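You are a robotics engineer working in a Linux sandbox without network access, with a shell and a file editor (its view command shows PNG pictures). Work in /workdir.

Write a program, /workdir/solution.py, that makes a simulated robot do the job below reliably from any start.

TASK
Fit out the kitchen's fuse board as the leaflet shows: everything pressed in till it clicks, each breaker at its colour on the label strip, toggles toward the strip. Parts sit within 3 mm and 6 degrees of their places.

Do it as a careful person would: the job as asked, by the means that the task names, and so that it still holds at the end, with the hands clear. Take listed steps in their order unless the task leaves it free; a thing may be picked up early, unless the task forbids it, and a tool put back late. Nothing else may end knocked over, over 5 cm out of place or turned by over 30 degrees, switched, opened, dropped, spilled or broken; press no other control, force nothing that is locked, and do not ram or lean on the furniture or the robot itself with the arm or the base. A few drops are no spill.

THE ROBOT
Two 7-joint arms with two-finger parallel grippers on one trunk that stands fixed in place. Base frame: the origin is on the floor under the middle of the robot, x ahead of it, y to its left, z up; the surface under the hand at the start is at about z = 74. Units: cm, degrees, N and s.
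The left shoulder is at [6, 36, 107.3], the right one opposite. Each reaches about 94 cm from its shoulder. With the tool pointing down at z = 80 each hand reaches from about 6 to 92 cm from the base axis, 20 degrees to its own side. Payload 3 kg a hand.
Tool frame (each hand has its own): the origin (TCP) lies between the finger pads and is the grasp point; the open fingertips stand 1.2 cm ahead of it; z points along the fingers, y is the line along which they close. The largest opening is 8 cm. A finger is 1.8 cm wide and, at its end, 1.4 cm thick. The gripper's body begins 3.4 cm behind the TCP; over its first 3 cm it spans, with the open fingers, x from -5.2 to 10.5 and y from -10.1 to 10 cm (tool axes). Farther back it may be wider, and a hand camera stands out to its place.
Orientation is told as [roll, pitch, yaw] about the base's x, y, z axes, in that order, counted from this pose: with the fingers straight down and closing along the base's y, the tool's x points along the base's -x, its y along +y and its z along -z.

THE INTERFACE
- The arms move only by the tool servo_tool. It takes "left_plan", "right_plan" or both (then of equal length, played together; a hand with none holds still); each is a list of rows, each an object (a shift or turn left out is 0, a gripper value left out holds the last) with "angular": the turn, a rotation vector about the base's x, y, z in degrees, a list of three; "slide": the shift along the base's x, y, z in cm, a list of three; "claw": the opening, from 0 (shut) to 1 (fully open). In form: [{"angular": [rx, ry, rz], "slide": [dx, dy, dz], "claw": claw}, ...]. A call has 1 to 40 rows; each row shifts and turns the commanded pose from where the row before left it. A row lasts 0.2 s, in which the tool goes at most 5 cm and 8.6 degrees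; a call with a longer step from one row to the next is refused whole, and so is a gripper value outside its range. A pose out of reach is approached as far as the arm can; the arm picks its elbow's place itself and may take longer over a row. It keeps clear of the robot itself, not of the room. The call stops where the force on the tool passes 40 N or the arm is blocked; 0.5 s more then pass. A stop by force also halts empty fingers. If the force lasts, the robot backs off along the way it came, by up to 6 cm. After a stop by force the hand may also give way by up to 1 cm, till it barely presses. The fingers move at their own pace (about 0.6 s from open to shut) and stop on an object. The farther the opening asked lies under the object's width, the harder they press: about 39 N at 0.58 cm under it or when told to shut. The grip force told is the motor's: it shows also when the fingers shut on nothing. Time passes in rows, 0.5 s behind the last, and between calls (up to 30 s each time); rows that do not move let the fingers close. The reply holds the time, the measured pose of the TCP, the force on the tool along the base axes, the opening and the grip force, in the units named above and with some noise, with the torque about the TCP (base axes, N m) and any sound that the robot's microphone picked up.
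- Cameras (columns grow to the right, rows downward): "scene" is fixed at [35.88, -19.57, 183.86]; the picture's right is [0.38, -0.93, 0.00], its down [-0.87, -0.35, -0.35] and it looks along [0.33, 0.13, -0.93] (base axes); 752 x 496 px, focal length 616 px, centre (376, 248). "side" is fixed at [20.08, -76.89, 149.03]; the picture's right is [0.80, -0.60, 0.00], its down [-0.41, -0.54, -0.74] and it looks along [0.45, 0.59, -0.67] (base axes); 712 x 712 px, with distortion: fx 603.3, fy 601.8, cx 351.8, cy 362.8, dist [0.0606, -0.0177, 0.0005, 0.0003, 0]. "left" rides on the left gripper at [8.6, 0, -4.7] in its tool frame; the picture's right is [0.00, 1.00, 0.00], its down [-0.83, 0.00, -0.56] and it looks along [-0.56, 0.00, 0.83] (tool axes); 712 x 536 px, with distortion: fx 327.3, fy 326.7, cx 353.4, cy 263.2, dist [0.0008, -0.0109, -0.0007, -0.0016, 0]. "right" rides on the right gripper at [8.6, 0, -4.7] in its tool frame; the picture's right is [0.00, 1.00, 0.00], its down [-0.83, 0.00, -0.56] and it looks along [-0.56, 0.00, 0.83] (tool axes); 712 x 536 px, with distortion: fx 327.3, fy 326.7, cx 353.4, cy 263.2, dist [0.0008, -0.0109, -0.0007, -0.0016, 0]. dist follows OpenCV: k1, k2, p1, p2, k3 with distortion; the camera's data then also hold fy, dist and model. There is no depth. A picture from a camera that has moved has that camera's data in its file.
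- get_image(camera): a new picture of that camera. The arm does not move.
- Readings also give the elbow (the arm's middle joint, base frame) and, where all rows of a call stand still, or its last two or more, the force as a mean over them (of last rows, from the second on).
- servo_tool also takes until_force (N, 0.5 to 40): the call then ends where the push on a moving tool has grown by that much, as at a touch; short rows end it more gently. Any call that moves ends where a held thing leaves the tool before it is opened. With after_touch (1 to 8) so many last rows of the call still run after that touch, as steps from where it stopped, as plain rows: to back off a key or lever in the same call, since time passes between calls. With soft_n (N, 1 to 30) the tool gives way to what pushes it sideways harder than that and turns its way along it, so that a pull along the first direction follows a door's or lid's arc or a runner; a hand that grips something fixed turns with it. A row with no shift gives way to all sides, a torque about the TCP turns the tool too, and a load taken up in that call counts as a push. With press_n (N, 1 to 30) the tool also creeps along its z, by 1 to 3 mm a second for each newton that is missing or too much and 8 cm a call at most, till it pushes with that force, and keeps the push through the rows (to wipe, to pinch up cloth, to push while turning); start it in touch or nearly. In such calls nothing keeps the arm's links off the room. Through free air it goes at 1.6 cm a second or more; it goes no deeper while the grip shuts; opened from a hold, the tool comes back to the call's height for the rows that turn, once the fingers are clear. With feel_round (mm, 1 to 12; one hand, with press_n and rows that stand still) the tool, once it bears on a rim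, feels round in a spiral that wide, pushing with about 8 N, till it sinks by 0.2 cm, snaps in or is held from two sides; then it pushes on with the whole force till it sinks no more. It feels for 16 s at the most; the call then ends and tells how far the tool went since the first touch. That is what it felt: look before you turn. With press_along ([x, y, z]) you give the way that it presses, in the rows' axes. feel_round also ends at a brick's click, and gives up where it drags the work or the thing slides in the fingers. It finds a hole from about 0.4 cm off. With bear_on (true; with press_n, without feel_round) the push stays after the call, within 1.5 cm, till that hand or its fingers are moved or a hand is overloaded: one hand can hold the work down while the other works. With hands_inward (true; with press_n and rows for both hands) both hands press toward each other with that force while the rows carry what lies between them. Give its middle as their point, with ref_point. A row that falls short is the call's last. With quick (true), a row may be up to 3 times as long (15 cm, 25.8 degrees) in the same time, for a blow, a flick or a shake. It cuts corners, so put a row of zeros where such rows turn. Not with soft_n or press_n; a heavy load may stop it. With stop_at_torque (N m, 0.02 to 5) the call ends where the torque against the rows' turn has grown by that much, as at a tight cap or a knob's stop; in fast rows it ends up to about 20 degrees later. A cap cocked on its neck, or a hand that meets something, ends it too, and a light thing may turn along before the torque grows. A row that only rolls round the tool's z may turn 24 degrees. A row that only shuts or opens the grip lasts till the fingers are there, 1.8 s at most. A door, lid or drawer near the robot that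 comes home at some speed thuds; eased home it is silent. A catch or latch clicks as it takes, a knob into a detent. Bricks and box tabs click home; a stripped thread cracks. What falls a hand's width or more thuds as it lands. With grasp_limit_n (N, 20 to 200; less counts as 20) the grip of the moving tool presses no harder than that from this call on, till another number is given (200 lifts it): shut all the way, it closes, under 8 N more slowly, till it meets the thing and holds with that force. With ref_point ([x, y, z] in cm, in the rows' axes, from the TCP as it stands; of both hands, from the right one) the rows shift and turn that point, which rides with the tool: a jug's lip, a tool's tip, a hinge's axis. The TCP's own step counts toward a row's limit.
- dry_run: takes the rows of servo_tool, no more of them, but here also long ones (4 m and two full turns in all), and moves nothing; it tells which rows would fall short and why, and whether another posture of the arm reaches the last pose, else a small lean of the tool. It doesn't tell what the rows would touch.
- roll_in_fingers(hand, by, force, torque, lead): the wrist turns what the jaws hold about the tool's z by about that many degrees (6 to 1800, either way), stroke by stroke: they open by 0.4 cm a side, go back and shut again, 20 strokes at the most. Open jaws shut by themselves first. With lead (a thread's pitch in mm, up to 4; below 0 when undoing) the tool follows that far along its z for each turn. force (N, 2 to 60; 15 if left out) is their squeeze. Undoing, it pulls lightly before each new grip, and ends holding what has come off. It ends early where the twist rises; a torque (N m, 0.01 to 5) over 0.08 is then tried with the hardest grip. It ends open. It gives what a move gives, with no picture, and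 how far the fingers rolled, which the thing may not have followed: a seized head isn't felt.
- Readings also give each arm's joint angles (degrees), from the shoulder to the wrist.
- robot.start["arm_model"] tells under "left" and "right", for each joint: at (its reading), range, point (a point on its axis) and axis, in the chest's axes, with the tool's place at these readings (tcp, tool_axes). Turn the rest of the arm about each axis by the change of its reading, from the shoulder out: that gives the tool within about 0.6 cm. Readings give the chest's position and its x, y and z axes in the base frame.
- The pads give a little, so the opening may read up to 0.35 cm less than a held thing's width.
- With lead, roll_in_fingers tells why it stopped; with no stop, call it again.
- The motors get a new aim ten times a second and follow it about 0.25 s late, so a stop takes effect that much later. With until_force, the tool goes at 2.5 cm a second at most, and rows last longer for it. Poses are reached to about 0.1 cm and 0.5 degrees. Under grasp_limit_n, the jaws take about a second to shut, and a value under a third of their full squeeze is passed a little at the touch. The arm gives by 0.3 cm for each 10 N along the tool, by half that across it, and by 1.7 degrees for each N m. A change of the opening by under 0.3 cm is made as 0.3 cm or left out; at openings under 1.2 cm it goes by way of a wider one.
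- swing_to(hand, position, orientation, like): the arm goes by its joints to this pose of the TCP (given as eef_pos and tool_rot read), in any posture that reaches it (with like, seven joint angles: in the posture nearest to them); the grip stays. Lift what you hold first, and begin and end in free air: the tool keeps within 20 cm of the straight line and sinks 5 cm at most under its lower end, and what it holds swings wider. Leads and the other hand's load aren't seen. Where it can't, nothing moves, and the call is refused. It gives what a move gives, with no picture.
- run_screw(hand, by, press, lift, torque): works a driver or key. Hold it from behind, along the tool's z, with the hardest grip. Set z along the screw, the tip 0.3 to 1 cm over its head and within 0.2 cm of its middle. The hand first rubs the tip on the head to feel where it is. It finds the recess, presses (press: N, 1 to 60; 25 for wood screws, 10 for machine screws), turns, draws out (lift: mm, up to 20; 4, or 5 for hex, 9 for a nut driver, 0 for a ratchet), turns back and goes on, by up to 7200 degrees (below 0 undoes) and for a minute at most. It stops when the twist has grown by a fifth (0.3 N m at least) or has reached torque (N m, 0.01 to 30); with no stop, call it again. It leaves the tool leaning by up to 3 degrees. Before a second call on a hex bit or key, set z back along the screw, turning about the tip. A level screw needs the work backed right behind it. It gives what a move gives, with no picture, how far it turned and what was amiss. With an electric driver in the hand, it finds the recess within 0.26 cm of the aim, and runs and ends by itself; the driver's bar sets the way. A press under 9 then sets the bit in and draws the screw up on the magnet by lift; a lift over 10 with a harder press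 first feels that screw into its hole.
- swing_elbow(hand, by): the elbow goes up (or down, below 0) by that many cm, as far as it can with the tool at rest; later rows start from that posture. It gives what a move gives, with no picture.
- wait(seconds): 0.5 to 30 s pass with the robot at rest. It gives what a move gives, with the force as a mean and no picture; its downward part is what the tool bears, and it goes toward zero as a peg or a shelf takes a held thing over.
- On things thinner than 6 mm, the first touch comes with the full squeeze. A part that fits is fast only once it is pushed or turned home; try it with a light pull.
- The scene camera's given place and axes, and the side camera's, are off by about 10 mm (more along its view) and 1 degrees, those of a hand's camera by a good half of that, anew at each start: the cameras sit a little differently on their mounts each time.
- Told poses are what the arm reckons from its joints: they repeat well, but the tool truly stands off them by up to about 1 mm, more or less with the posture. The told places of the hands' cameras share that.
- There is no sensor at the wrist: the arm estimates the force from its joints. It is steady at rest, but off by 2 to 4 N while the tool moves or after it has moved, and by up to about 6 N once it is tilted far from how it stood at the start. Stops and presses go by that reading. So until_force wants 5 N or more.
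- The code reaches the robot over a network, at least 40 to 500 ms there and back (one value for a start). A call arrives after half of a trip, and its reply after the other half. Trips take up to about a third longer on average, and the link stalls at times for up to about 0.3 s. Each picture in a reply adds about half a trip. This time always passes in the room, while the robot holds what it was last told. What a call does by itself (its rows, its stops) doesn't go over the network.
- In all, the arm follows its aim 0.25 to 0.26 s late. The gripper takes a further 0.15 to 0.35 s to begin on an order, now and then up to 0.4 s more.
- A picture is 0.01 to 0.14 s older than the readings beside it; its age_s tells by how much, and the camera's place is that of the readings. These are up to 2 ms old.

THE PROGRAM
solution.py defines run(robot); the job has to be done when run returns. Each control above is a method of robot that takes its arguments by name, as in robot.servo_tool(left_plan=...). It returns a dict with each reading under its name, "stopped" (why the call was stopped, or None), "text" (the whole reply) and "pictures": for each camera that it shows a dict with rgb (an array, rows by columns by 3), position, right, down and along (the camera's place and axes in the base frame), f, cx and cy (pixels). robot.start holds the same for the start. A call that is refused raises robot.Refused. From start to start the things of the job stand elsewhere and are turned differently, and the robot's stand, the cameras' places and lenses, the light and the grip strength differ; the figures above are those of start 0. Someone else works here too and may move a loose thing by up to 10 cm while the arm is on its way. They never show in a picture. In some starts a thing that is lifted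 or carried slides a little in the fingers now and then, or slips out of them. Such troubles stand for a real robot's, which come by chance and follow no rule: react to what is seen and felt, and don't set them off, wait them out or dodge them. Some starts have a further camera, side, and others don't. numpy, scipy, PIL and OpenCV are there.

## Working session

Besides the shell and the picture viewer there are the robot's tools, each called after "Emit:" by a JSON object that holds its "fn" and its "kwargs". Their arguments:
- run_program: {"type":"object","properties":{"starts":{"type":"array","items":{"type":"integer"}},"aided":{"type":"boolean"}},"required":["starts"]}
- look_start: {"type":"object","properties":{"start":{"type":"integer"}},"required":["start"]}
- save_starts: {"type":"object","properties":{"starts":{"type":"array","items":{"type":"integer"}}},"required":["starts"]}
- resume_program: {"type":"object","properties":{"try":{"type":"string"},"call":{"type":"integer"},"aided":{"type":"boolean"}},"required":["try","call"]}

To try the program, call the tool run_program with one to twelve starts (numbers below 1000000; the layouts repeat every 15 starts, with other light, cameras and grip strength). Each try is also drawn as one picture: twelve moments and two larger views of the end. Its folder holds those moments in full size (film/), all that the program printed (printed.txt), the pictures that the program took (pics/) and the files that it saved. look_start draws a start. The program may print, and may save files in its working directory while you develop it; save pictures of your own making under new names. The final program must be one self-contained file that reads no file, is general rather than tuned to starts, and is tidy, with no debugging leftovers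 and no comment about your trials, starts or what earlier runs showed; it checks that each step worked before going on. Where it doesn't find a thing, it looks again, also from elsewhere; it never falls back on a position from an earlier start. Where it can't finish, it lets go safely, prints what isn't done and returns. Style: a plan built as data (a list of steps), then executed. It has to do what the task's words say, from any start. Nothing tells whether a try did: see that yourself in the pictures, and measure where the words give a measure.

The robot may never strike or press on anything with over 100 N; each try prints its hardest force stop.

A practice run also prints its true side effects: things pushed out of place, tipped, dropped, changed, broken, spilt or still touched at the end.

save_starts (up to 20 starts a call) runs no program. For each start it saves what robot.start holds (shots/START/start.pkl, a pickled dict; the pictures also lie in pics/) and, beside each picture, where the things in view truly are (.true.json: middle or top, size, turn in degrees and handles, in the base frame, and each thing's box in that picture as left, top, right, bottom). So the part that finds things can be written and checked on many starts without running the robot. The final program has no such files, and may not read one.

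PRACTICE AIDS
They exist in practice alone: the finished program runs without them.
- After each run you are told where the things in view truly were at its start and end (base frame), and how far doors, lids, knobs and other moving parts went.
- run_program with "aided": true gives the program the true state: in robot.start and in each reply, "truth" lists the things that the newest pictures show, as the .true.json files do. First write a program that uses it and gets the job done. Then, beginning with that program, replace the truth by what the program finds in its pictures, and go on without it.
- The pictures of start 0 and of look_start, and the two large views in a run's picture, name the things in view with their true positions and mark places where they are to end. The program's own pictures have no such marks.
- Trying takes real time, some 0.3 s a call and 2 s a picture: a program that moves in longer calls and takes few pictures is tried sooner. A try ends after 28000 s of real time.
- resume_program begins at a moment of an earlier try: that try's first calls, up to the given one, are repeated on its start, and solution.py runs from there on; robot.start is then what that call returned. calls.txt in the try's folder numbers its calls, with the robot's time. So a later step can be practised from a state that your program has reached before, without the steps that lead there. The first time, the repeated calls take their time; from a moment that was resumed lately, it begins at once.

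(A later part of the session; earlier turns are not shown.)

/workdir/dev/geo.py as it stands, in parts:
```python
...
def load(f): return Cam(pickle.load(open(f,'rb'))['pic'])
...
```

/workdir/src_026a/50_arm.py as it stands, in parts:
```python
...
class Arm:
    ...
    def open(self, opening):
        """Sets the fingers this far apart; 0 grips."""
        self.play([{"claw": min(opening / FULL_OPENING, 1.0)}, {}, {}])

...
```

```bash
cd /workdir; cat src/70_bench.py src/80_job.py
```

```text
# ------------------------------------------------- what stands where, as seen

# Where each hand looks from: its aim's distance to its own side of the board, heading inward, height and tilt.
TOUR = ((33, -90, 32, 0), (33, 0, 32, 0), (33, 90, 32, 0), (4, 70, 26, 0), (0, 0, 26, 0), (0, -90, 26, 0), (0, -170, 26, 20))
BELOW_THE_TOP = Solids.of([(-1e3, 1e3, -1e3, 1e3, 0, TABLE_Z - 1)])
TALLEST_PART = Solids.of([(0, 200, -200, 200, TABLE_Z - 5, TABLE_Z + 7.3)])
# How a held part may have moved: across the pads, downward and swung about them. The slightest come first.
SLIDES = sorted(itertools.product((0, -0.7, 0.7), (0, -0.4, 0.4, 0.8, 1.2, 1.6), (0, -12, 12)),
                key=lambda slide: np.linalg.norm(np.divide(slide, (0.5, 1, 8))))


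class Bench:
    """The board, the leaflet and the parts, kept up to date from the cameras."""

    def __init__(self, robot):
        self.robot, self.rng = robot, np.random.default_rng(0)
        self.arms = [Arm(robot, side) for side in ("right", "left")]
        self.board, self.table, self.leaflet = None, None, NOTHING
        self.mounts, self.palettes = {}, {}
        self.loose, self.fitted = [], []

    @property
    def ground(self):
        return TABLE + BOARD.solids[:1].at(self.board)

    @property
    def fixed(self):
        return BOARD.solids[1:].at(self.board) + self.leaflet + solids_of(self.fitted)

    def things(self, *without):
        return self.fixed + solids_of(part for part in self.loose if part not in without)

    def make_room_for(self, arm):
        for other in self.arms:
            if other is not arm:
                other.retire()

    def look(self, arm):
        picture = self.robot.get_image(camera=arm.side)["pictures"][arm.side]
        view = View(arm.side, picture, hand_at(arm.pose, arm.reading("opening") + 0.6)[:6].grown(0.2))
        view.correct(self.mounts.get(arm.side, np.zeros(6)))
        return view

    def travel(self, arm, tool, carried=None, grip=None):
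        """Brings the tool above a pose, at the least height that clears everything on the way."""
        obstacles = self.things(carried) + (TABLE if carried else TALLEST_PART)
        for height in np.arange(tool[2, 3] + 3, TABLE_Z + 36, 0.7):
            waypoints = raised(arm.pose, max(height - arm.pose[2, 3], 0)), raised(tool, height - tool[2, 3])
            path = arm.path(*waypoints)
            moving = hand_at(path, FULL_OPENING, 0) + arm.forearm(path)
            if carried:
                moving += carried.shape.solids.grown(0.6).at(path @ np.linalg.inv(grip))
            if moving.gaps(obstacles, 1).min() >= 1:
                arm.go(*waypoints)
                return arm.raise_elbow()
        raise Trouble("there is no clear way")

    def look_from(self, arm, target, heading, height, tilt=0):
        """Takes a picture from high up, with the camera aimed at a point of the table."""
        tool = arm.aimed_at((*target[:2], TABLE_Z + 1), heading, height, tilt)
        self.make_room_for(arm)
        if arm.follow(arm.path(arm.pose, raised(arm.pose, max(tool[2, 3] - arm.pose[2, 3], 0)), tool)):
            raise Trouble("the hand met something on its way")
        arm.raise_elbow()
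        return self.look(arm)

    def tour(self, turn=0):
        """Pictures of the board and of both its sides, from all round."""
        views = []
        for arm in self.arms:
            arm.open(FULL_OPENING)
            views += [self.look_from(arm, apply(self.board, (0, arm.outward * aside, 0)),
                                     arm.outward * (heading + turn), height, tilt) for aside, heading, height, tilt in TOUR]
        return views

    def close_ups(self, point):
        """Pictures of a point from near by, from as many sides as the nearer arm can get to."""
        arm, views = min(self.arms, key=lambda arm: np.linalg.norm(point - arm.shoulder)), []
        azimuth = np.degrees(np.arctan2(*(point - arm.shoulder)[1::-1]))
        self.make_room_for(arm)
        for turn in (180, 90, 0, -90):
            with suppress(Trouble):
                self.travel(arm, raised(arm.aimed_at(point, azimuth - arm.outward * turn, 13), -3))
                views.append(self.look(arm))
        return views

    def overviews(self):
        """Pictures that may show the whole board: from the fixed cameras, then from each hand."""
        self.make_room_for(None)
        for camera in ("scene", "side"):
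            if camera in self.robot.start["pictures"]:
                yield View(camera, self.robot.get_image(camera=camera)["pictures"][camera])
        for arm in self.arms:
            yield self.look_from(arm, (arm.shoulder[0] + 68, 12 * arm.outward), 0, 45)

    def place_board(self, views):
        """Places the board and calibrates the hands' cameras on it; returns whether both saw it well."""
        sightings = {}
        for within in (4.8, 0):
            for view in sorted(views, key=lambda view: np.linalg.norm(view.eye - self.board[:3, 3])):
                seen = sight_board(view, self.board, min(within, 1.2) if view.camera in self.mounts else within)
                if seen is not None:
                    sightings[view] = seen
                    self.board, self.mounts = calibrate(sightings)
                    for other in views:
                        other.correct(self.mounts.get(other.camera, np.zeros(6)))
        return all(sum(view.camera == arm.side for view in sightings) >= 3 for arm in self.arms)

    def find_board(self):
        """Seeks the board from afar and then looks at it from all round. Returns the pictures taken."""
        for overview in self.overviews():
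            self.board, self.mounts = match_board(overview), {}
            if self.board is not None:
                views = self.tour()
                if self.place_board(views):
                    return views
        raise Trouble("the board was not found")

    def evidence(self, views, parts=()):
        """The pictures, with the fixed things and these loose parts accounted for."""
        evidence = [Evidence(view, self.palettes[view.camera]) for view in views]
        for seen in evidence:
            if self.table:
                seen.explain(self.table.top, [WOOD])
                seen.explain(BELOW_THE_TOP)
            seen.explain(BOARD.solids.at(self.board), BOARD.materials)
            seen.explain(BOARD_MARKINGS.at(self.board) + self.leaflet)
            for part in (*self.fitted, *parts):
                seen.explain(part.solids, part.shape.materials)
        return evidence

    def learn_room(self, views):
        """Finds the colours, the leaflet and the table in the first pictures."""
        self.palettes = {arm.side: learn_palette([view for view in views if view.camera == arm.side], self.board)
                         for arm in self.arms}
        self.leaflet = find_leaflet(self.evidence(views), self.board, self.rng).grown(0.25)
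        self.table = find_table(self.evidence(views), self.board)

    def read_labels(self, views):
        """The labels of the strip, read again from near by if need be."""
        labels = read_strip(self.evidence(views), self.board)
        if not labels:
            views = [view for y in (-8, 8) for view in self.close_ups(apply(self.board, (STRIP_X, y, RIM)))]
            labels = views and read_strip(self.evidence(views), self.board)
        if not labels:
            raise Trouble("the label strip could not be read")
        return labels

    def find_standing(self, kind, evidence):
        """The best match for a part that stands on the table."""
        blockers = self.things().grown(0.1)
        places = likely_places(kind, evidence, self.table.grid[None] + SHAPES[kind].anchor[2] * UP, 3)
        return max((fit_standing(kind, place, evidence, blockers, self.rng) for place in places),
                   key=lambda part: part.quality, default=None)

    def find_anyhow(self, kind, evidence):
        """Seeks a part that may lie anyhow, and looks closely at the likeliest places till it is found."""
        grid, blockers = self.table.grid, self.things().grown(0.1)
        relief = Relief(grid, self.ground + self.things())
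        points = grid + (relief.under(grid) - TABLE_Z + np.arange(0.8, 6, 1.2)[:, None, None])[..., None] * UP
        guesses = [fit_anyhow(kind, place, evidence, blockers, self.rng, relief)
                   for place in likely_places(kind, evidence, points, 6)]
        if all(guess.quality < 0.6 for guess in guesses):
            guesses.append(comb_board(kind, self.board, evidence, blockers, self.rng, relief))
        guesses.sort(key=lambda guess: -guess.quality)
        return next(filter(None, (self.inspect(guess, evidence) for guess in guesses[:3])), None)

    def inspect(self, guess, evidence=()):
        """The part as close-ups show it, lying anyhow near where it is thought to be; None if they don't."""
        evidence = [*self.evidence(self.close_ups(guess.centre), self.loose), *evidence]
        if not evidence:
            return None
        blockers, relief = self.things().grown(0.1), Relief(self.table.grid, self.ground + self.things())
        part = fit_anyhow(guess.kind, apply(guess.pose, guess.shape.anchor), evidence, blockers, self.rng, relief)
        same = settle(guess, best_views(evidence, guess.centre), blockers, FREE_SPREAD / 2)
        part = same if 0.85 * same.quality > part.quality else part
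        return part if part.quality > (0.18 if part.sort == "module" else 0.4) else None

    def find_again(self, part, guess):
        """Sees how a part has come to lie that was pushed to about this pose."""
        self.loose.remove(part)
        found = self.inspect(Part(part.kind, guess))
        self.loose.append(found or part)
        if not found:
            raise Trouble(f"the {part.kind} is not where it was pushed")

    def find_parts(self, views, kinds, untouched):
        """Confirms the standing parts and seeks the rest, the most colourful first. Returns the kinds not found."""
        evidence, known, self.loose = self.evidence(views), self.loose, []
        missing = sorted(kinds, key=lambda kind: (kind == "white module", kind in ("black module", "grommet")))

        def accept(part, enough):
            if part and part.quality > enough and part.kind in missing:
                missing.remove(part.kind)
                self.loose.append(part)
                for seen in evidence:
                    seen.explain(part.solids, part.shape.materials)

        for part in known:
            if part.standing:
                blockers = (self.fixed + solids_of(other for other in known if other is not part)).grown(0.1)
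                accept(settle(part, best_views(evidence, part.centre), blockers, (0.3, 0.3, 0, 0, 0, 5)), 0.35)
        for kind in list(missing) if untouched else []:
            accept(self.find_standing(kind, evidence), 0.35)
        for kind in list(missing):
            accept(self.find_anyhow(kind, evidence), 0)
        return missing

    def survey(self, kinds, first_views=None):
        """Finds the loose parts, looking again from other sides for any that is missing."""
        views = first_views or self.tour()
        if self.find_parts(views, kinds, untouched=bool(first_views)):
            self.find_parts(views + self.tour(turn=-30), kinds, untouched=False)

    def check_place(self, arm, part):
        """Refines where a part is by a look from just above it; returns whether it was seen there."""
        view, blockers = self.look(arm), self.things(part)
        spread = (0.4, 0.4, 0, 0, 0, 4) if part.standing else (0.25, 0.25, 0.25, 3, 3, 3)
        for shift in sorted(itertools.product((0, -0.7, 0.7), (0, -0.7, 0.7), [0]), key=np.linalg.norm):
            pose, share = refine(part.shape, frame(shift) @ part.pose, [view], blockers, spread, (0.5, 0.35, 0.25, 0.15, 0.15))
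            if share > 0.7:
                part.pose = pose
                if part.has_toggle and toggle_lead(part, [view], blockers) < -0.15:
                    part.pose = pose @ HALF_TURN
                return True
        return False

    def check_hold(self, arm, view, part, grip):
        """The grip on a held part as the picture shows it. It takes a clearly better fit to believe in a slide."""
        tool, fits, wide = arm.pose, [], (0.35, 0.25, 0.15, 0.1, 0.1)
        for (shift, drop, swing), reaches in [((0, 0, 0), (0.12, 0.1, 0.1))] + [(slide, wide) for slide in SLIDES]:
            start = nudged(np.linalg.inv(grip), (*((shift, 0, 0) - drop * tool[2, :3] * (1, 0, 1)), 0, swing, 0), np.zeros(3))
            values, share = fit_outline(part.shape, [view], lambda v: tool @ nudged(start, v, np.zeros(3)),
                                        (0.25, 0.05, 0.25, 0.7, 3, 0.7), reaches)
            held = nudged(start, values, np.zeros(3))
            change = np.linalg.norm((held @ grip)[:3, 3]) + np.linalg.norm(turn_between(np.eye(4), held @ grip)) / 12
            fits.append((share - 0.04 * change - 0.16 * (change > 0.3), share, held))
            if len(fits) > 1 and max(fit[0] for fit in fits) > 0.76:
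                break
        _, share, held = max(fits, key=lambda fit: fit[0])
        if share < 0.5:
            raise Trouble(f"the {part.kind} is not held as it was taken")
        return np.linalg.inv(held)

    def check_seat(self, view, seat, blockers):
        """The seat as this picture shows the board around it."""
        values, _ = fit_outline(BOARD, [view], lambda v: nudged(self.board, v, seat[:3, 3]),
                                (0.1, 0.1, 0.04, 0.1, 0.1, 0.15), (0.3, 0.2, 0.15, 0.1), blockers)
        return nudged(seat, values)

# ----------------------------------------------------------------- the job

BAR_COLOURS = ("green", "blue", "blue")  # from left to right, as the leaflet shows them


@dataclass
class Step:
    """A kind of part to be pressed into a seat, which is a pose in the board's frame."""
    kind: str
    seat: np.ndarray
    place: str


def make_plan(labels):
    """The leaflet's steps in its order: grommets, bars, then the modules from left to right."""
    rows = list(zip((10, 0, -10), ("left", "middle", "right"), BAR_COLOURS))
    return ([Step("grommet", frame((HOLE_X, y, FLOOR - 0.75)), f"{name} hole") for y, name, _ in rows]
            + [Step(f"{colour} bar", frame((RIB_X, y, FLOOR)), f"{name} rib") for y, name, colour in rows]
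            + [Step(f"{colour} module", frame((RAIL_X, y, FLOOR + 0.2)), f"label {number} of the strip")
               for number, (colour, y) in enumerate(labels, 1)])


class Fitter:
    """Carries out steps: takes parts, brings them over and presses them home."""

    def __init__(self, bench):
        self.bench, self.shunned, self.doubted = bench, [], []

    @property
    def planner(self):
        bench = self.bench
        return Planner(bench.arms, bench.table, bench.ground, bench.fixed, bench.loose, self.shunned)

    def choose(self, step):
        """The easiest next move toward a step that the arm can really make."""
        bench = self.bench
        if all(part.kind != step.kind for part in bench.loose):
            raise Trouble(f"no {step.kind} was found")
        for _ in range(8):
            move = self.planner.next_move(step.kind, bench.board @ step.seat)
            if not move:
                break
            bench.make_room_for(move.arm)
            taking, leaving = move.ends
            way = raised(taking, 10), taking, raised(taking, 10), raised(leaving, 10), leaving
            if move.arm.can_follow(*way):
                return move
            self.shunned.append((move.arm, leaving if move.arm.can_follow(*way[:3]) else taking))
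        raise Trouble(f"no grip on the {step.kind} was found")

    def reach(self, move):
        """Brings the open hand over the part and looks at it; returns whether the move still suits its pose."""
        arm, part, planned = move.arm, move.part, move.part.pose
        arm.open(move.opening)
        self.bench.travel(arm, part.pose @ move.approach)
        if not self.bench.check_place(arm, part) and all(np.linalg.norm(part.centre - p) > 0.5 for p in self.doubted):
            self.doubted.append(part.centre)
            raise Trouble(f"the {part.kind} is not where it was seen")
        return np.linalg.norm((part.pose - planned)[:3] * (4, 4, 4, 1)) < 0.8

    def take(self, move):
        arm, part = move.arm, move.part
        tool = part.pose @ move.approach
        arm.go(raised(tool, arm.pose[2, 3] - tool[2, 3]), within=0.15)
        if arm.lower(tool, stride=0.5):
            raise Trouble(f"the hand met something on its way down to the {part.kind}")
        arm.go(tool, within=0.15, until_force=8)
        arm.open(0)
        part.pose = arm.pose @ np.linalg.inv(move.grip)
        if abs(arm.reading("opening") - move.width) > 0.45:
            raise Trouble(f"the fingers did not close on the {part.kind} as they should")

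    def drag(self, move):
        arm, (start, end) = move.arm, move.ends
        arm.go(raised(start, arm.pose[2, 3] - start[2, 3]), within=0.15)
        if arm.lower(raised(start, 0.6), stride=0.5) or not arm.lower(raised(start, -0.8)):
            raise Trouble(f"the fingertips did not meet the top of the {move.part.kind}")
        arm.drag((end - start)[:3, 3] * (1, 1, 0))
        arm.lift()
        self.bench.find_again(move.part, move.goal)

    def sight(self, move):
        """Measures the hold and the goal in one picture; returns the goal."""
        view = self.bench.look(move.arm)
        move.grip = self.bench.check_hold(move.arm, view, move.part, move.grip)
        if move.purpose != "seat":
            return move.goal
        held = move.part.shape.solids.at(move.arm.pose @ np.linalg.inv(move.grip))
        return self.bench.check_seat(view, move.goal, (solids_of(self.bench.fitted + self.bench.loose) + held).grown(0.2))

    def set_down(self, move):
        arm = move.arm
        self.bench.travel(arm, move.goal @ move.grip, move.part, move.grip)
        tool = self.sight(move) @ move.grip
        arm.go(raised(tool, arm.pose[2, 3] - tool[2, 3]))
        if not (arm.lower(raised(tool, 0.6), stride=0.5) or arm.lower(raised(tool, -0.8))):
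            raise Trouble(f"the {move.part.kind} did not meet the table")
        arm.open(move.width + 1.6)
        arm.lift()
        move.part.pose = come_to_rest(move.part.shape, move.goal)

    def push_on_top(self, move):
        """Lets go of a part that sits in its seat, and presses on its top with the shut fingertips."""
        arm, top = move.arm, apply(move.goal, move.part.shape.hull[:, 2].max() * UP)
        arm.open(move.width + 1.6)
        arm.lift()
        arm.open(0)
        tips = apply(arm.pose, [(x, 0, 1.2) for x in (-0.9, 0.9)])
        tool = frame(top - tips[tips[:, 2].argmin()]) @ arm.pose
        arm.go(raised(tool, 1.5), within=0.15, until_force=12)
        arm.lower(raised(tool, -0.3))
        arm.press()

    def press_home(self, move):
        arm, is_module = move.arm, move.part.sort == "module"
        aside, hover = frame((0, -0.4 * is_module, 0)), 2.8 if is_module else 1.5
        self.bench.travel(arm, move.goal @ aside @ move.grip, move.part, move.grip)
        tool = self.sight(move) @ aside @ move.grip
        arm.go(raised(tool, arm.pose[2, 3] - tool[2, 3]), within=0.15)
        arm.lower(raised(tool, hover), stride=0.5)
        for _ in range(3):
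            tool = self.sight(move) @ frame((0, -0.03 * is_module, 0)) @ move.grip
            arm.clicked = False
            arm.go(raised(tool, hover), within=0.05, until_force=12)
            arm.lower(raised(tool, -0.1))
            if arm.pose[2, 3] - tool[2, 3] > 0.3:
                arm.feel()
            miss = arm.pose[:3, 3] - tool[:3, 3]
            if miss[2] < 0.45 and np.hypot(*miss[:2]) < 0.6:
                arm.press()
                if not arm.clicked and move.part.kind == "grommet":
                    self.push_on_top(move)
            if arm.clicked:
                arm.open(move.width + 1.6 if arm.holding else 0)
                arm.lift()
                self.bench.loose.remove(move.part)
                self.bench.fitted.append(Part(move.part.kind, move.goal))
                return
            arm.lift()
            if not arm.holding:
                break
        raise Trouble(f"the {move.part.kind} did not click")

    def let_go(self, move):
        """Puts a part that is still held down on a free place of the table, and gets the hand clear."""
        arm = move.arm
        if arm.holding and np.linalg.norm((arm.pose - move.ends[0])[:3, 3]) > 1:
            with suppress(Trouble):
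                self.bench.travel(arm, self.planner.refuge(move).ends[1], move.part, move.grip)
            with suppress(Trouble):
                if arm.holding:
                    arm.lower(raised(arm.pose, TABLE_Z - arm.pose[2, 3]), stride=0.4)
        arm.open(max(move.width + 1.6, arm.reading("opening")))
        with suppress(Trouble):
            arm.go(raised(arm.pose, max(TABLE_Z + 14 - arm.pose[2, 3], 0)))

    def carry_out(self, step, kinds):
        """Makes moves till the step's part is home. After any trouble, the parts of these kinds are sought anew."""
        troubles, self.shunned, self.doubted = 0, [], []
        for _ in range(20):
            move = None
            try:
                move = self.choose(step)
                if not self.reach(move):
                    continue
                if move.purpose == "drag":
                    self.drag(move)
                    continue
                self.take(move)
                if move.purpose == "seat":
                    return self.press_home(move)
                self.set_down(move)
            except Trouble as trouble:
                troubles += 1
                if move:
                    self.shunned += [(move.arm, tool) for tool in move.ends[:1 if move.purpose == "seat" else 2]]
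                    self.let_go(move)
                    self.bench.loose.remove(move.part)
                if troubles > 8:
                    raise
                print(f"{step.place}: {trouble}; looking again.")
                self.bench.survey(kinds)
        raise Trouble("too many moves were needed")


def run(robot):
    bench, plan = Bench(robot), None
    try:
        views = bench.find_board()
        bench.learn_room(views)
        plan = make_plan(bench.read_labels(views))
        bench.survey([step.kind for step in plan], views)
        fitter = Fitter(bench)
        while plan:
            fitter.carry_out(plan[0], [step.kind for step in plan])
            plan.pop(0)
        print("All parts clicked home.")
    except Trouble as trouble:
        print(f"Stopped: {trouble}. Not fitted:", "; ".join(f"{s.kind} at {s.place}" for s in plan) if plan else "everything")
    with suppress(Trouble):
        bench.make_room_for(None)
```

```bash
cd /workdir; cat src/90_debug.py; cat dev/lib.py dev/t_first2.py dev/t_riv.py dev/t_lost.py dev/t_plan.py dev/t_s.py; ls runs
```

```text
# ---- development logging only (not part of the final program)
import pickle, time, traceback
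LOG=open('log.txt','w');REC=[];NPIC=[0];CALL=[0]
np.set_printoptions(precision=2,suppress=True,linewidth=250)
def log(*a): print(*a,file=LOG,flush=True)
def P6(T): return '%s/%s'%(T[:3,3].round(2),np.degrees(Rotation.from_matrix(T[:3,:3]).as_rotvec()).round(1))
def wrap(cls,name,after,before=None):
    f=getattr(cls,name)
    def g(*a,**k):
        t=time.time();b=before(*a,**k) if before else None
        try: r=f(*a,**k)
        except Trouble as e:
            log('  !%s: %s'%(name,e));raise
        after(r,b,time.time()-t,*a,**k);return r
    setattr(cls,name,g)
class Spy:
    def __init__(s,robot): s.r=robot;s.start=robot.start;s.Refused=robot.Refused;s.pics=[]
    def servo_tool(s,**k):
        CALL[0]+=1;o=s.r.servo_tool(**k);h='left' if 'left_plan' in k else 'right'
        ex=[l for l in o['text'].split('\n') if not l.startswith(('t:','left_','right_','chest','left j','right j','truth'))]
        log('    c%d %s n%d %s'%(CALL[0],h[0],len(k[h+'_plan']),''.join('%s=%s '%(a[:5],b) for a,b in k.items() if a in('until_force','press_n','feel_round'))),o[h+'_eef_pos'],o[h+'_tool_rot'],'F',o[h+'_ft_force'],'op',o[h+'_opening'],o[h+'_finger_force'],'t',o['t'],[e[:90] for e in ex] or '')
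        return o
    def dry_run(s,**k):
        CALL[0]+=1;o=s.r.dry_run(**k)
        if 'fall short' in o['text']: log('    dry',o['text'][:260])
        return o
    def get_image(s,camera):
        CALL[0]+=1;o=s.r.get_image(camera=camera);s.truth=o.get('truth');return o
    def swing_elbow(s,**k):
        CALL[0]+=1;o=s.r.swing_elbow(**k);log('    c%d elbow'%CALL[0],k['hand'],o[k['hand']+'_joint angles'],o['stopped']);return o
    def swing_to(s,**k):
        CALL[0]+=1;o=s.r.swing_to(**k);log('    c%d swing'%CALL[0],k['hand'],o[k['hand']+'_joint angles'],o['stopped']);return o
    def __getattr__(s,n): return getattr(s.r,n)
def slim(v): return dict(call=v.call,camera=v.camera,pic=v.pic,own=vars(v.own),pose=v.pose,truth=v.truth)
_vi=View.__init__
def vi(s,camera,picture,own=NOTHING):
    _vi(s,camera,picture,own);s.call=CALL[0];s.pic={k:x for k,x in picture.items() if k!='rgb'};s.truth=getattr(SPY[0],'truth',None)
View.__init__=vi
def state(b): return dict(board=b.board,leaflet=vars(b.leaflet),table=(b.table.grid,b.table.margin(b.table.grid)+.01) if not any(r[0]=='survey' for r in REC) else None,pal=b.palettes,loose=[(p.kind,p.pose.copy()) for p in b.loose],fitted=[(p.kind,p.pose) for p in b.fitted])
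LAST=[None];SPY=[None]
wrap(Bench,'look',lambda r,b,t,*a:LAST.__setitem__(0,r))
wrap(Bench,'find_board',lambda r,b,t,s:log('board',P6(s.board),s.mounts,'t%.0f'%t))
def fp(r,b,t,s,views,kinds,untouched):
    REC.append(('survey',[slim(v) for v in views],kinds,state(s)))
    log('parts t%.0f missing'%t,r,' '.join('%s(%.1f,%.1f,%.0f q%.2f%s)'%(p.kind.split()[0][:3]+p.kind[-3],*p.centre[:2],yaw_of(p.pose),p.quality,'' if p.standing else ' z%.1f up%s'%(p.centre[2],p.pose[2,:3].round(2))) for p in s.loose))
wrap(Bench,'find_parts',fp)
CU=[None];wrap(Bench,'close_ups',lambda r,b,t,*a:CU.__setitem__(0,r))
def ins(r,b,t,s,g,ev=()):
    REC.append(('inspect',[slim(v) for v in CU[0]],g.kind,g.pose,r and r.pose,state(s)))
    c=(r or g).centre;T=[x for v in CU[0] for x in v.truth or [] if np.linalg.norm(x['centre']-c)<3]
    log('  INSPECT',g.kind,g.centre,'q%.2f'%g.quality,len(CU[0]),'->',r and '%s up%s q%.2f'%(r.centre,r.pose[2,:3],r.quality),[(x['name'],x['centre'],x.get('tilt')) for x in T[:1]])
wrap(Bench,'inspect',ins)
wrap(Fitter,'drag',lambda *a:None)
def ch(m,b,t,s,step):
    f=lambda T:'tilt%.0f head%.0f st%.1f'%(np.linalg.norm(m.arm.bearing(T)[0]),m.arm.bearing(T)[1],m.arm.stretch(T))
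    log('MOVE c%d for %s %s: %s %s %s w%.1f/%.1f %s -> %s %s cost %.1f t%.1f'%(CALL[0],step.kind,step.place,m.arm.side,m.part.kind,m.part.centre,m.width,m.opening,f(m.part.pose@m.approach),'SEAT' if m.purpose=='seat' else m.purpose+str(m.goal[:2,3])+' up%.0f'%np.degrees(np.arccos(min(1,m.goal[2,2]))),f(m.goal@m.grip),m.cost,t))
wrap(Fitter,'choose',ch)
_cp=Bench.check_place
def cp(s,arm,part):
    p0=part.pose.copy();st=state(s)
    r=_cp(s,arm,part)
    REC.append(('place',slim(LAST[0]),part.kind,p0,part.pose.copy(),st));log('  place',P6(np.linalg.inv(p0)@part.pose),'share %.2f'%SH[-1],r);return r
Bench.check_place=cp
SH=[0];_fo=fit_outline
def fit_outline(*a,**k):
    r=_fo(*a,**k);SH.append(r[1]);del SH[:-60];return r
def hb(s,arm,view,part,grip): SH.clear();REC.append(['hold',slim(view),part.kind,arm.pose,grip,None,state(s)])
def ha(r,b,t,s,arm,view,part,grip):
    REC[-1][5]=r;log('  hold',P6(grip@np.linalg.inv(r)),'share %.2f of %d'%(max(SH),len(SH)))
wrap(Bench,'check_hold',ha,hb)
def cs(r,b,t,s,view,seat,bl): REC.append(('seat',view.call,seat,r));log('  seat',(r-seat)[:3,3],turn_between(seat,r),'share %.2f'%SH[-1])
wrap(Bench,'check_seat',cs)
CUR=[None]
wrap(Fitter,'press_home',lambda *a:None,lambda s,m:CUR.__setitem__(0,m))
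wrap(Fitter,'take',lambda *a:None);wrap(Fitter,'reach',lambda *a:None);wrap(Fitter,'set_down',lambda *a:None)
def off(a): 
    m=CUR[0];T=a.pose@np.linalg.inv(m.grip);return P6(np.linalg.inv(m.goal)@T)
wrap(Arm,'press',lambda r,b,t,a,*x,**k:log('  PRESS',CUR[0].part.kind,'touch',b,'end',off(a),'click',a.clicked),lambda a,*x,**k:off(a))
wrap(Arm,'feel',lambda r,b,t,a,*x,**k:log('  FEEL',CUR[0].part.kind,'touch',b,'end',off(a)),lambda a,*x,**k:off(a))
_run=run
def run(robot):
    SPY[0]=Spy(robot);t=time.time()
    try: _run(SPY[0])
    except Exception: log(traceback.format_exc());print(traceback.format_exc()[-600:])
    finally: pickle.dump(REC,open('rec.pk','wb'));print('real %.0f s, %d calls'%(time.time()-t,CALL[0]))
import glob,pickle,time,json,sys,os
for f in sorted(glob.glob('/workdir/src/[1-8]*.py')): exec(compile(open(f).read(),f,'exec'))
def toolpose(o,h):
    T=frame(o[h+'_eef_pos']);T[:3,:3]=Rotation.from_euler('xyz',o[h+'_tool_rot'],degrees=True).as_matrix()@np.diag([-1.,1,-1]);return T
def lv(f,cam):
    d=pickle.load(open(f,'rb'))
    own=NOTHING if cam=='scene' else hand_at(toolpose(d['o'],cam),d['o'][cam+'_opening'])[:6].grown(0.2)
    v=View(cam,d['pic'],own);v.o=d['o'];v.name=os.path.basename(f)[:-4];return v
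def rundir(s): return sorted(glob.glob('/workdir/runs/01[01]_start%d'%s))[-1]
def survey(s):
    r=rundir(s)
    return lv(r+'/s0.pkl','scene'),[lv(r+'/r%d.pkl'%i,'right') for i in range(7)],[lv(r+'/l%d.pkl'%i,'left') for i in range(7)]
def draw(v,things,blockers=NOTHING,sc=1,col=(0,255,0)):
    im=cv2.resize(np.ascontiguousarray(v.rgb[:,:,::-1]),None,fx=sc,fy=sc,interpolation=cv2.INTER_CUBIC)
    for shape,pose in things:
        P=apply(pose,shape.outline[:,0]);k=(((shape.outline[:,2:]@pose[:3,:3].T)*(v.eye-P)[:,None]).sum(2)>=0).all(1)
        k&=v.sees(P,blockers+shape.core.at(pose))
        for q in v.project(P[k]): cv2.circle(im,tuple(int(round(a)) for a in ((q+.5)*sc-.5)),0 if sc<2 else 1,col,-1)
    return im if v.camera=='scene' else np.ascontiguousarray(im[::-1,::-1])
def sheet(ims,cols,out='/workdir/v/a.png'):
    H=max(i.shape[0] for i in ims);W=max(i.shape[1] for i in ims)
    ims=[cv2.copyMakeBorder(i,0,H-i.shape[0],0,W-i.shape[1],0) for i in ims]
    while len(ims)%cols: ims.append(ims[0]*0)
    cv2.imwrite(out,np.vstack([np.hstack(ims[k:k+cols]) for k in range(0,len(ims),cols)]))
np.set_printoptions(precision=3,suppress=True,linewidth=200)
NAMES={'cable grommet':'grommet','green earth bar':'green bar','blue neutral bar':'blue bar','red main switch':'red module','black trip switch':'black module','white blank':'white module'}
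def kind_of(n): return NAMES.get(n) or (n.split()[0]+' module' if n.endswith('breaker') else None)
def truth(s):
    T=json.load(open('/workdir/shots/%d/pics/000_scene.true.json'%(s%15)))['things']
    A=[t for v in pickle.load(open(rundir(s)+'/truth.pk','rb')).values() if v for t in v]+T
    out=[]
    for t in A:
        k=kind_of(t['name'])
        if k and not any(np.hypot(*(p[:2,3]-t['centre'][:2]))<.5 for _,p in out): out.append((k,flat(*t['centre'][:2],t['yaw']+90)))
    return out
def calsurvey(s):
    S,R,L=survey(s);B,err=pickle.load(open('/workdir/dev/cal.pk','rb'))[s]
    for v in R+L: v.correct(err[v.camera])
    return S,R,L,B
def load_run(r):
    r=glob.glob('/workdir/runs/%s*'%r)[0];return r,pickle.load(open(r+'/rec.pk','rb'))
def rv(r,d):
    if isinstance(r,tuple): r=r[0]
    fs=sorted((f for f in glob.glob(r+'/pics/*.png') if '/000_' not in f),key=lambda f:int(os.path.basename(f).split('_')[0]))
    cs=[int(l.split()[0]) for l in open(r+'/calls.txt') if 'get_image' in l];f=fs[cs.index(d['call'])]
    v=View(d['camera'],dict(d['pic'],rgb=cv2.imread(f)[:,:,::-1].copy()),Solids(**d['own']));v.pose=d['pose']@frame(np.array((0,-.56,.83))*.06*(os.path.basename(r)<'016'));v.call=d['call'];v.own.mid=v.own.mid+(os.path.basename(r)<'016')*.3*v.own.axes[:,:,1]*FINGER_SIDES[:len(v.own),None];v.truth=d['truth'];return v
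def crop(v,things,pt,half=110,sc=3,cols=((0,255,0),(0,0,255),(255,0,255)),blockers=NOTHING,txt=''):
    u,w=v.project(pt).round().astype(int);x0,y0=max(0,min(u-half,712-2*half)),max(0,min(w-half,536-2*half))
    im=cv2.resize(np.ascontiguousarray(v.rgb[y0:y0+2*half,x0:x0+2*half,::-1]),None,fx=sc,fy=sc,interpolation=cv2.INTER_CUBIC)
    im=(255*(im/255.)**.7).astype(np.uint8)
    for (shape,pose),col in zip(things,cols):
        P=apply(pose,shape.outline[:,0]);k=(((shape.outline[:,2:]@pose[:3,:3].T)*(v.eye-P)[:,None]).sum(2)>=0).all(1)
        k&=v.sees(P,blockers+shape.core.at(pose))
        for q in v.project(P[k]): cv2.circle(im,tuple(int(round(a)) for a in ((q-(x0,y0)+.5)*sc-.5)),1,col,-1)
    im=np.ascontiguousarray(im[::-1,::-1]);cv2.putText(im,'%d %s'%(getattr(v,'call',0),txt),(4,18),0,.6,(0,255,255),2);return im
def tour_of(run,n=14):
    r=glob.glob('/workdir/runs/%s*'%run)[0]
    fs=sorted((f for f in glob.glob(r+'/pics/*.png') if '/000_' not in f and ('left' in f or 'right' in f)),key=lambda f:int(os.path.basename(f).split('_')[0]))[:n]
    out=[]
    for f in fs:
        j=json.load(open(f[:-3]+'json'));j['rgb']=cv2.imread(f)[:,:,::-1].copy()
        v=View('left' if 'left' in f else 'right',j)
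        cam=frame(CAMERA_IN_TOOL);cam[:3,:3]=Rotation.from_matrix(np.array([(0,1,0),(-.83,0,-.56),(-.56,0,.83)]).T).as_matrix()
        v.own=hand_at(v.told@np.linalg.inv(cam),8.6)[:6].grown(.2);out.append(v)
    return out
NORIV=1
exec(open('/workdir/dev/t_riv.py').read())
print({k:(len(s.creases),len(s.skin)) for k,s in SHAPES.items()})
for run in sys.argv[1:]:
    t=time.time();b,V=fresh(run);L=state_of(run,0).leaflet if '76' not in run else b.leaflet;slow=[];f=b.find_anyhow;b.find_anyhow=lambda k,e:slow.append(k) or f(k,e)
    miss=b.find_parts(V,KINDS,True);ev=b.evidence(V,b.loose)
    false=sorted(((round(p.quality,2),k[:3]+k[-3]) for k in SHAPES if (p:=b.find_standing(k,ev))),reverse=True)[:2]
    print(run,miss,slow,'leaf %.2f'%abs(L[:1].corners()-b.leaflet[:1].corners()).max(),[(p.kind[:3]+p.kind[-3],round(p.quality,2)) for p in sorted(b.loose,key=lambda p:p.quality)[:3]],'max %.2f'%max(p.quality for p in b.loose),'false',false,'t%.0f'%(time.time()-t),flush=True)
exec(open('/workdir/dev/t_s.py').read())
def fresh(run):
    V=tour_of(run);b=Bench.__new__(Bench);b.arms=arms;b.rng=np.random.default_rng(0);b.board=flat(75,-17);b.mounts={};b.leaflet=NOTHING;b.loose=[];b.fitted=[];b.table=None
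    l=next(l for l in open(glob.glob('/workdir/runs/%s*'%run)[0]+'/log.txt') if l.startswith('board')).split('[')[1].split(']')[0].split();b.board=flat(float(l[0]),float(l[1]))
    assert b.place_board(V);b.learn_room(V);b.close_ups=lambda p:[];return b,V
KINDS=[k for k,_ in steps()]
if __name__=='__main__' and 'NORIV' not in globals():
  for run in sys.argv[1:]:
    b,V=fresh(run);miss=b.find_parts(V,KINDS,True);ev=b.evidence(V);out=[]
    for p in b.loose:
        near=best_views(ev,p.centre)
        m={k:agreement(SHAPES[k],p.pose[None],near)[0] for k in SHAPES if np.allclose(SHAPES[k].solids.half[0],p.shape.solids.half[0])}
        if len(m)>1:
            own=m.pop(p.kind);r=max(m,key=m.get);out.append((round(own-m[r],2),p.kind[:3]+p.kind[-3],r[:3]))
    print(run,miss,sorted(out)[:6],flush=True)
exec(open('/workdir/dev/t_s.py').read())
# run:survey:kind -- seeks a fallen part from the tour pictures alone
ims=[]
for a in sys.argv[1:]:
    run,i,kind=a.split(':');kind=kind.replace('_',' ');b=state_of('025_start'+run,int(i));V=[rv(b.run,d) for d in b.rec[1]][:14];b.close_ups=lambda pt:[]
    b.loose=[p for p in b.loose if p.kind!=kind or p.standing];G=[];f=b.inspect;b.inspect=lambda g,e:G.append(g) or f(g,e);t=time.time()
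    q=b.find_anyhow(kind,b.evidence(V,b.loose));print(a,q and '%s %s q%.2f'%(q.centre.round(1),q.pose[2,:3].round(2),q.quality),['%s q%.2f'%(g.centre.round(1),g.quality) for g in G],'t%.0f'%(time.time()-t),flush=True)
    q=q or G[0];W=sorted((v for v in V if v.sees(q.centre[None])[0]),key=lambda v:np.linalg.norm(v.eye-q.centre))[:2]
    ims+=[crop(v,[(q.shape,q.pose)],q.centre,half=64 if q.sort!='grommet' else 32,sc=2 if q.sort!='grommet' else 4) for v in W]
sheet(ims,6,os.environ.get('OUT','/workdir/v/a.png'))
exec(open('/workdir/dev/lib.py').read())
F=pickle.load(open('/workdir/dev/found.pk','rb'));C=pickle.load(open('/workdir/dev/cal.pk','rb'))
st=load_run('016_start44')[1][0][3];F[44]=(st['loose'],{**st['leaflet'],'half':st['leaflet']['half']-.5},st['table']);C[44]=(st['board'],)
class Rb: start=pickle.load(open('/workdir/shots/0/start.pkl','rb'))
arms=[Arm(Rb,'right'),Arm(Rb,'left')]
ORDER='red black purple blue orange green white black purple purple orange green white'.split()
def steps():
    o=[('grommet',frame((HOLE_X,y,.8))) for y in (10,0,-10)]+[(c+' bar',frame((RIB_X,y,FLOOR))) for c,y in (('green',10),('blue',0),('blue',-10))]
    y=14.4
    for c in ORDER:
        w=MODULE_UNITS[c]*PITCH;o.append((c+' module',frame((RAIL_X,y-w/2,1.75))));y-=w
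    return o
def desc(m,k):
    T0,T1=m.ends
    tl=lambda T:'%d/%d/%.1f'%(round(np.linalg.norm(m.arm.bearing(T)[0])),m.arm.bearing(T)[1],m.arm.stretch(T))
    return '  %s: %s %s(%.0f,%.0f) w%.1f/%.1f o%.1f %s -> %s %s c%.1f'%(k,m.arm.side[0],m.part.kind*(m.part.kind!=k),*m.part.pose[:2,3],m.width,m.opening,np.hypot(*m.grip[:2,3]),tl(T0),'seat' if m.purpose=='seat' else m.purpose+'%s up%.0f'%(m.goal[:2,3].round(),np.degrees(np.arccos(min(1,m.goal[2,2])))),tl(T1),m.cost)
def planner(s,parts,fitted):
    P,leaf,table=F[s];bs=BOARD.solids.at(C[s][0])
    return Planner(arms,Table(table[0][table[1]>0]),TABLE+bs[:1],bs[1:]+Solids(**leaf).grown(.25)+solids_of(fitted),parts,[])
def solve_step(s,parts,fitted,k,seat,out,lim):
    for it in range(10):
        m=planner(s,parts,fitted).next_move(k,seat)
        if m is None: out.append('  NONE '+k);parts.remove(next(p for p in parts if p.kind==k));return 99
        if m.cost>lim or m.part.kind!=k or m.opening>m.width+1.7: out.append(desc(m,k))
        m.part.pose=m.goal if m.purpose!='park' else come_to_rest(m.part.shape,m.goal)
        if m.purpose=='seat': parts.remove(m.part);fitted.append(m.part);return it+1
    return 98
if __name__=='__main__' and 'NOMAIN' not in globals():
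  for s in map(int,sys.argv[1:]):
    t=time.time();parts=[Part(k,p@HALF_TURN if abs(yaw_of(p))>90 else p) for k,p in F[s][0]];fitted=[];out=[]
    n=sum(solve_step(s,parts,fitted,k,C[s][0]@seat,out,21) for k,seat in steps())
    print(s,'moves',n,'t %.1f'%(time.time()-t));print('\n'.join(out),flush=True)
NOX=1
exec(open('/workdir/dev/t_x.py').read())
def state_of(run,i=-1):
    r,rec=load_run(run);S=[x for x in rec if x[0]=='survey'];st=S[i][3];table=S[0][3]['table']
    b=Bench.__new__(Bench);b.arms=arms;b.board=st['board'];b.table=Table(table[0][table[1]>0]);b.leaflet=Solids(**st['leaflet']);b.palettes=st['pal'];b.rng=np.random.default_rng(0)
    b.loose=[Part(*p) for p in st['loose']];b.fitted=[Part(*p) for p in st['fitted']];b.run=r;b.rec=S[i]
    return b
def plan_of(b): return Planner(arms,b.table,b.ground,b.fixed,b.loose,[])

def play_step(b,k,seat,lim=-1):
    for it in range(10):
        t=time.time();m=plan_of(b).next_move(k,b.board@seat)
        if m is None: print('  NONE');return 99
        if m.cost>lim: print(desc(m,k),'t%.0f'%(time.time()-t),flush=True)
        m.part.pose=m.goal if m.purpose!='park' else come_to_rest(m.part.shape,m.goal)
        if m.purpose=='seat': b.loose.remove(m.part);b.fitted.append(m.part);return it+1
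010_start30
010_start43
011_start31
011_start32
011_start33
011_start34
011_start35
011_start36
011_start37
011_start38
011_start39
011_start40
011_start41
011_start42
016_start17
016_start18
016_start44
016_start45
016_start50
016_start51
016_start52
016_start53
016_start54
016_start55
016_start56
016_start58
018_start56
019_start56
020_start17
020_start44
020_start45
020_start56
020_start59
020_start61
020_start63
020_start64
020_start65
020_start66
020_start67
020_start68
021_start65
022_start64
023_start65
024_start17
024_start44
024_start56
024_start59
024_start64
024_start65
024_start69
024_start70
024_start71
024_start72
024_start73
024_start75
025_start76
025_start77
025_start78
025_start79
025_start80
025_start81
025_start82
025_start83
```

```bash
cd /workdir; python3 - <<'E'
import json,glob
for s in range(15):
    T=json.load(open('shots/%d/pics/000_scene.true.json'%s))['things']
    print(s,[ (t['name'],t.get('centre'),t.get('size'),t.get('yaw')) for t in T if 'leaf' in t['name'] or 'sheet' in t['name']] or set(t['name'] for t in T))
E
```

```text
0 {'green earth bar', 'green breaker', 'blue breaker', 'blue neutral bar', 'cable grommet', 'white blank', 'orange breaker', 'black trip switch', 'purple breaker', 'red main switch'}
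1 {'green earth bar', 'green breaker', 'blue breaker', 'blue neutral bar', 'cable grommet', 'white blank', 'orange breaker', 'black trip switch', 'purple breaker', 'red main switch'}
2 {'green earth bar', 'green breaker', 'blue breaker', 'blue neutral bar', 'cable grommet', 'white blank', 'orange breaker', 'black trip switch', 'purple breaker', 'red main switch'}
3 {'green earth bar', 'green breaker', 'blue breaker', 'blue neutral bar', 'cable grommet', 'white blank', 'orange breaker', 'black trip switch', 'purple breaker', 'red main switch'}
4 {'green earth bar', 'green breaker', 'blue breaker', 'blue neutral bar', 'cable grommet', 'white blank', 'orange breaker', 'black trip switch', 'purple breaker', 'red main switch'}
5 {'green earth bar', 'green breaker', 'blue breaker', 'blue neutral bar', 'cable grommet', 'white blank', 'orange breaker', 'black trip switch', 'purple breaker', 'red main switch'}
6 {'green earth bar', 'green breaker', 'blue breaker', 'blue neutral bar', 'cable grommet', 'white blank', 'orange breaker', 'black trip switch', 'purple breaker', 'red main switch'}
7 {'green earth bar', 'green breaker', 'blue breaker', 'blue neutral bar', 'cable grommet', 'white blank', 'orange breaker', 'black trip switch', 'purple breaker', 'red main switch'}
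8 {'green earth bar', 'green breaker', 'blue breaker', 'blue neutral bar', 'cable grommet', 'white blank', 'orange breaker', 'black trip switch', 'purple breaker', 'red main switch'}
9 {'green earth bar', 'green breaker', 'blue breaker', 'blue neutral bar', 'cable grommet', 'white blank', 'orange breaker', 'black trip switch', 'purple breaker', 'red main switch'}
10 {'green earth bar', 'green breaker', 'blue breaker', 'blue neutral bar', 'cable grommet', 'white blank', 'orange breaker', 'black trip switch', 'purple breaker', 'red main switch'}
11 {'green earth bar', 'green breaker', 'blue breaker', 'blue neutral bar', 'cable grommet', 'white blank', 'orange breaker', 'black trip switch', 'purple breaker', 'red main switch'}
12 {'green earth bar', 'green breaker', 'blue breaker', 'blue neutral bar', 'cable grommet', 'white blank', 'orange breaker', 'black trip switch', 'purple breaker', 'red main switch'}
13 {'green earth bar', 'green breaker', 'blue breaker', 'blue neutral bar', 'cable grommet', 'white blank', 'orange breaker', 'black trip switch', 'purple breaker', 'red main switch'}
14 {'green earth bar', 'green breaker', 'blue breaker', 'blue neutral bar', 'cable grommet', 'white blank', 'orange breaker', 'black trip switch', 'purple breaker', 'red main switch'}
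```

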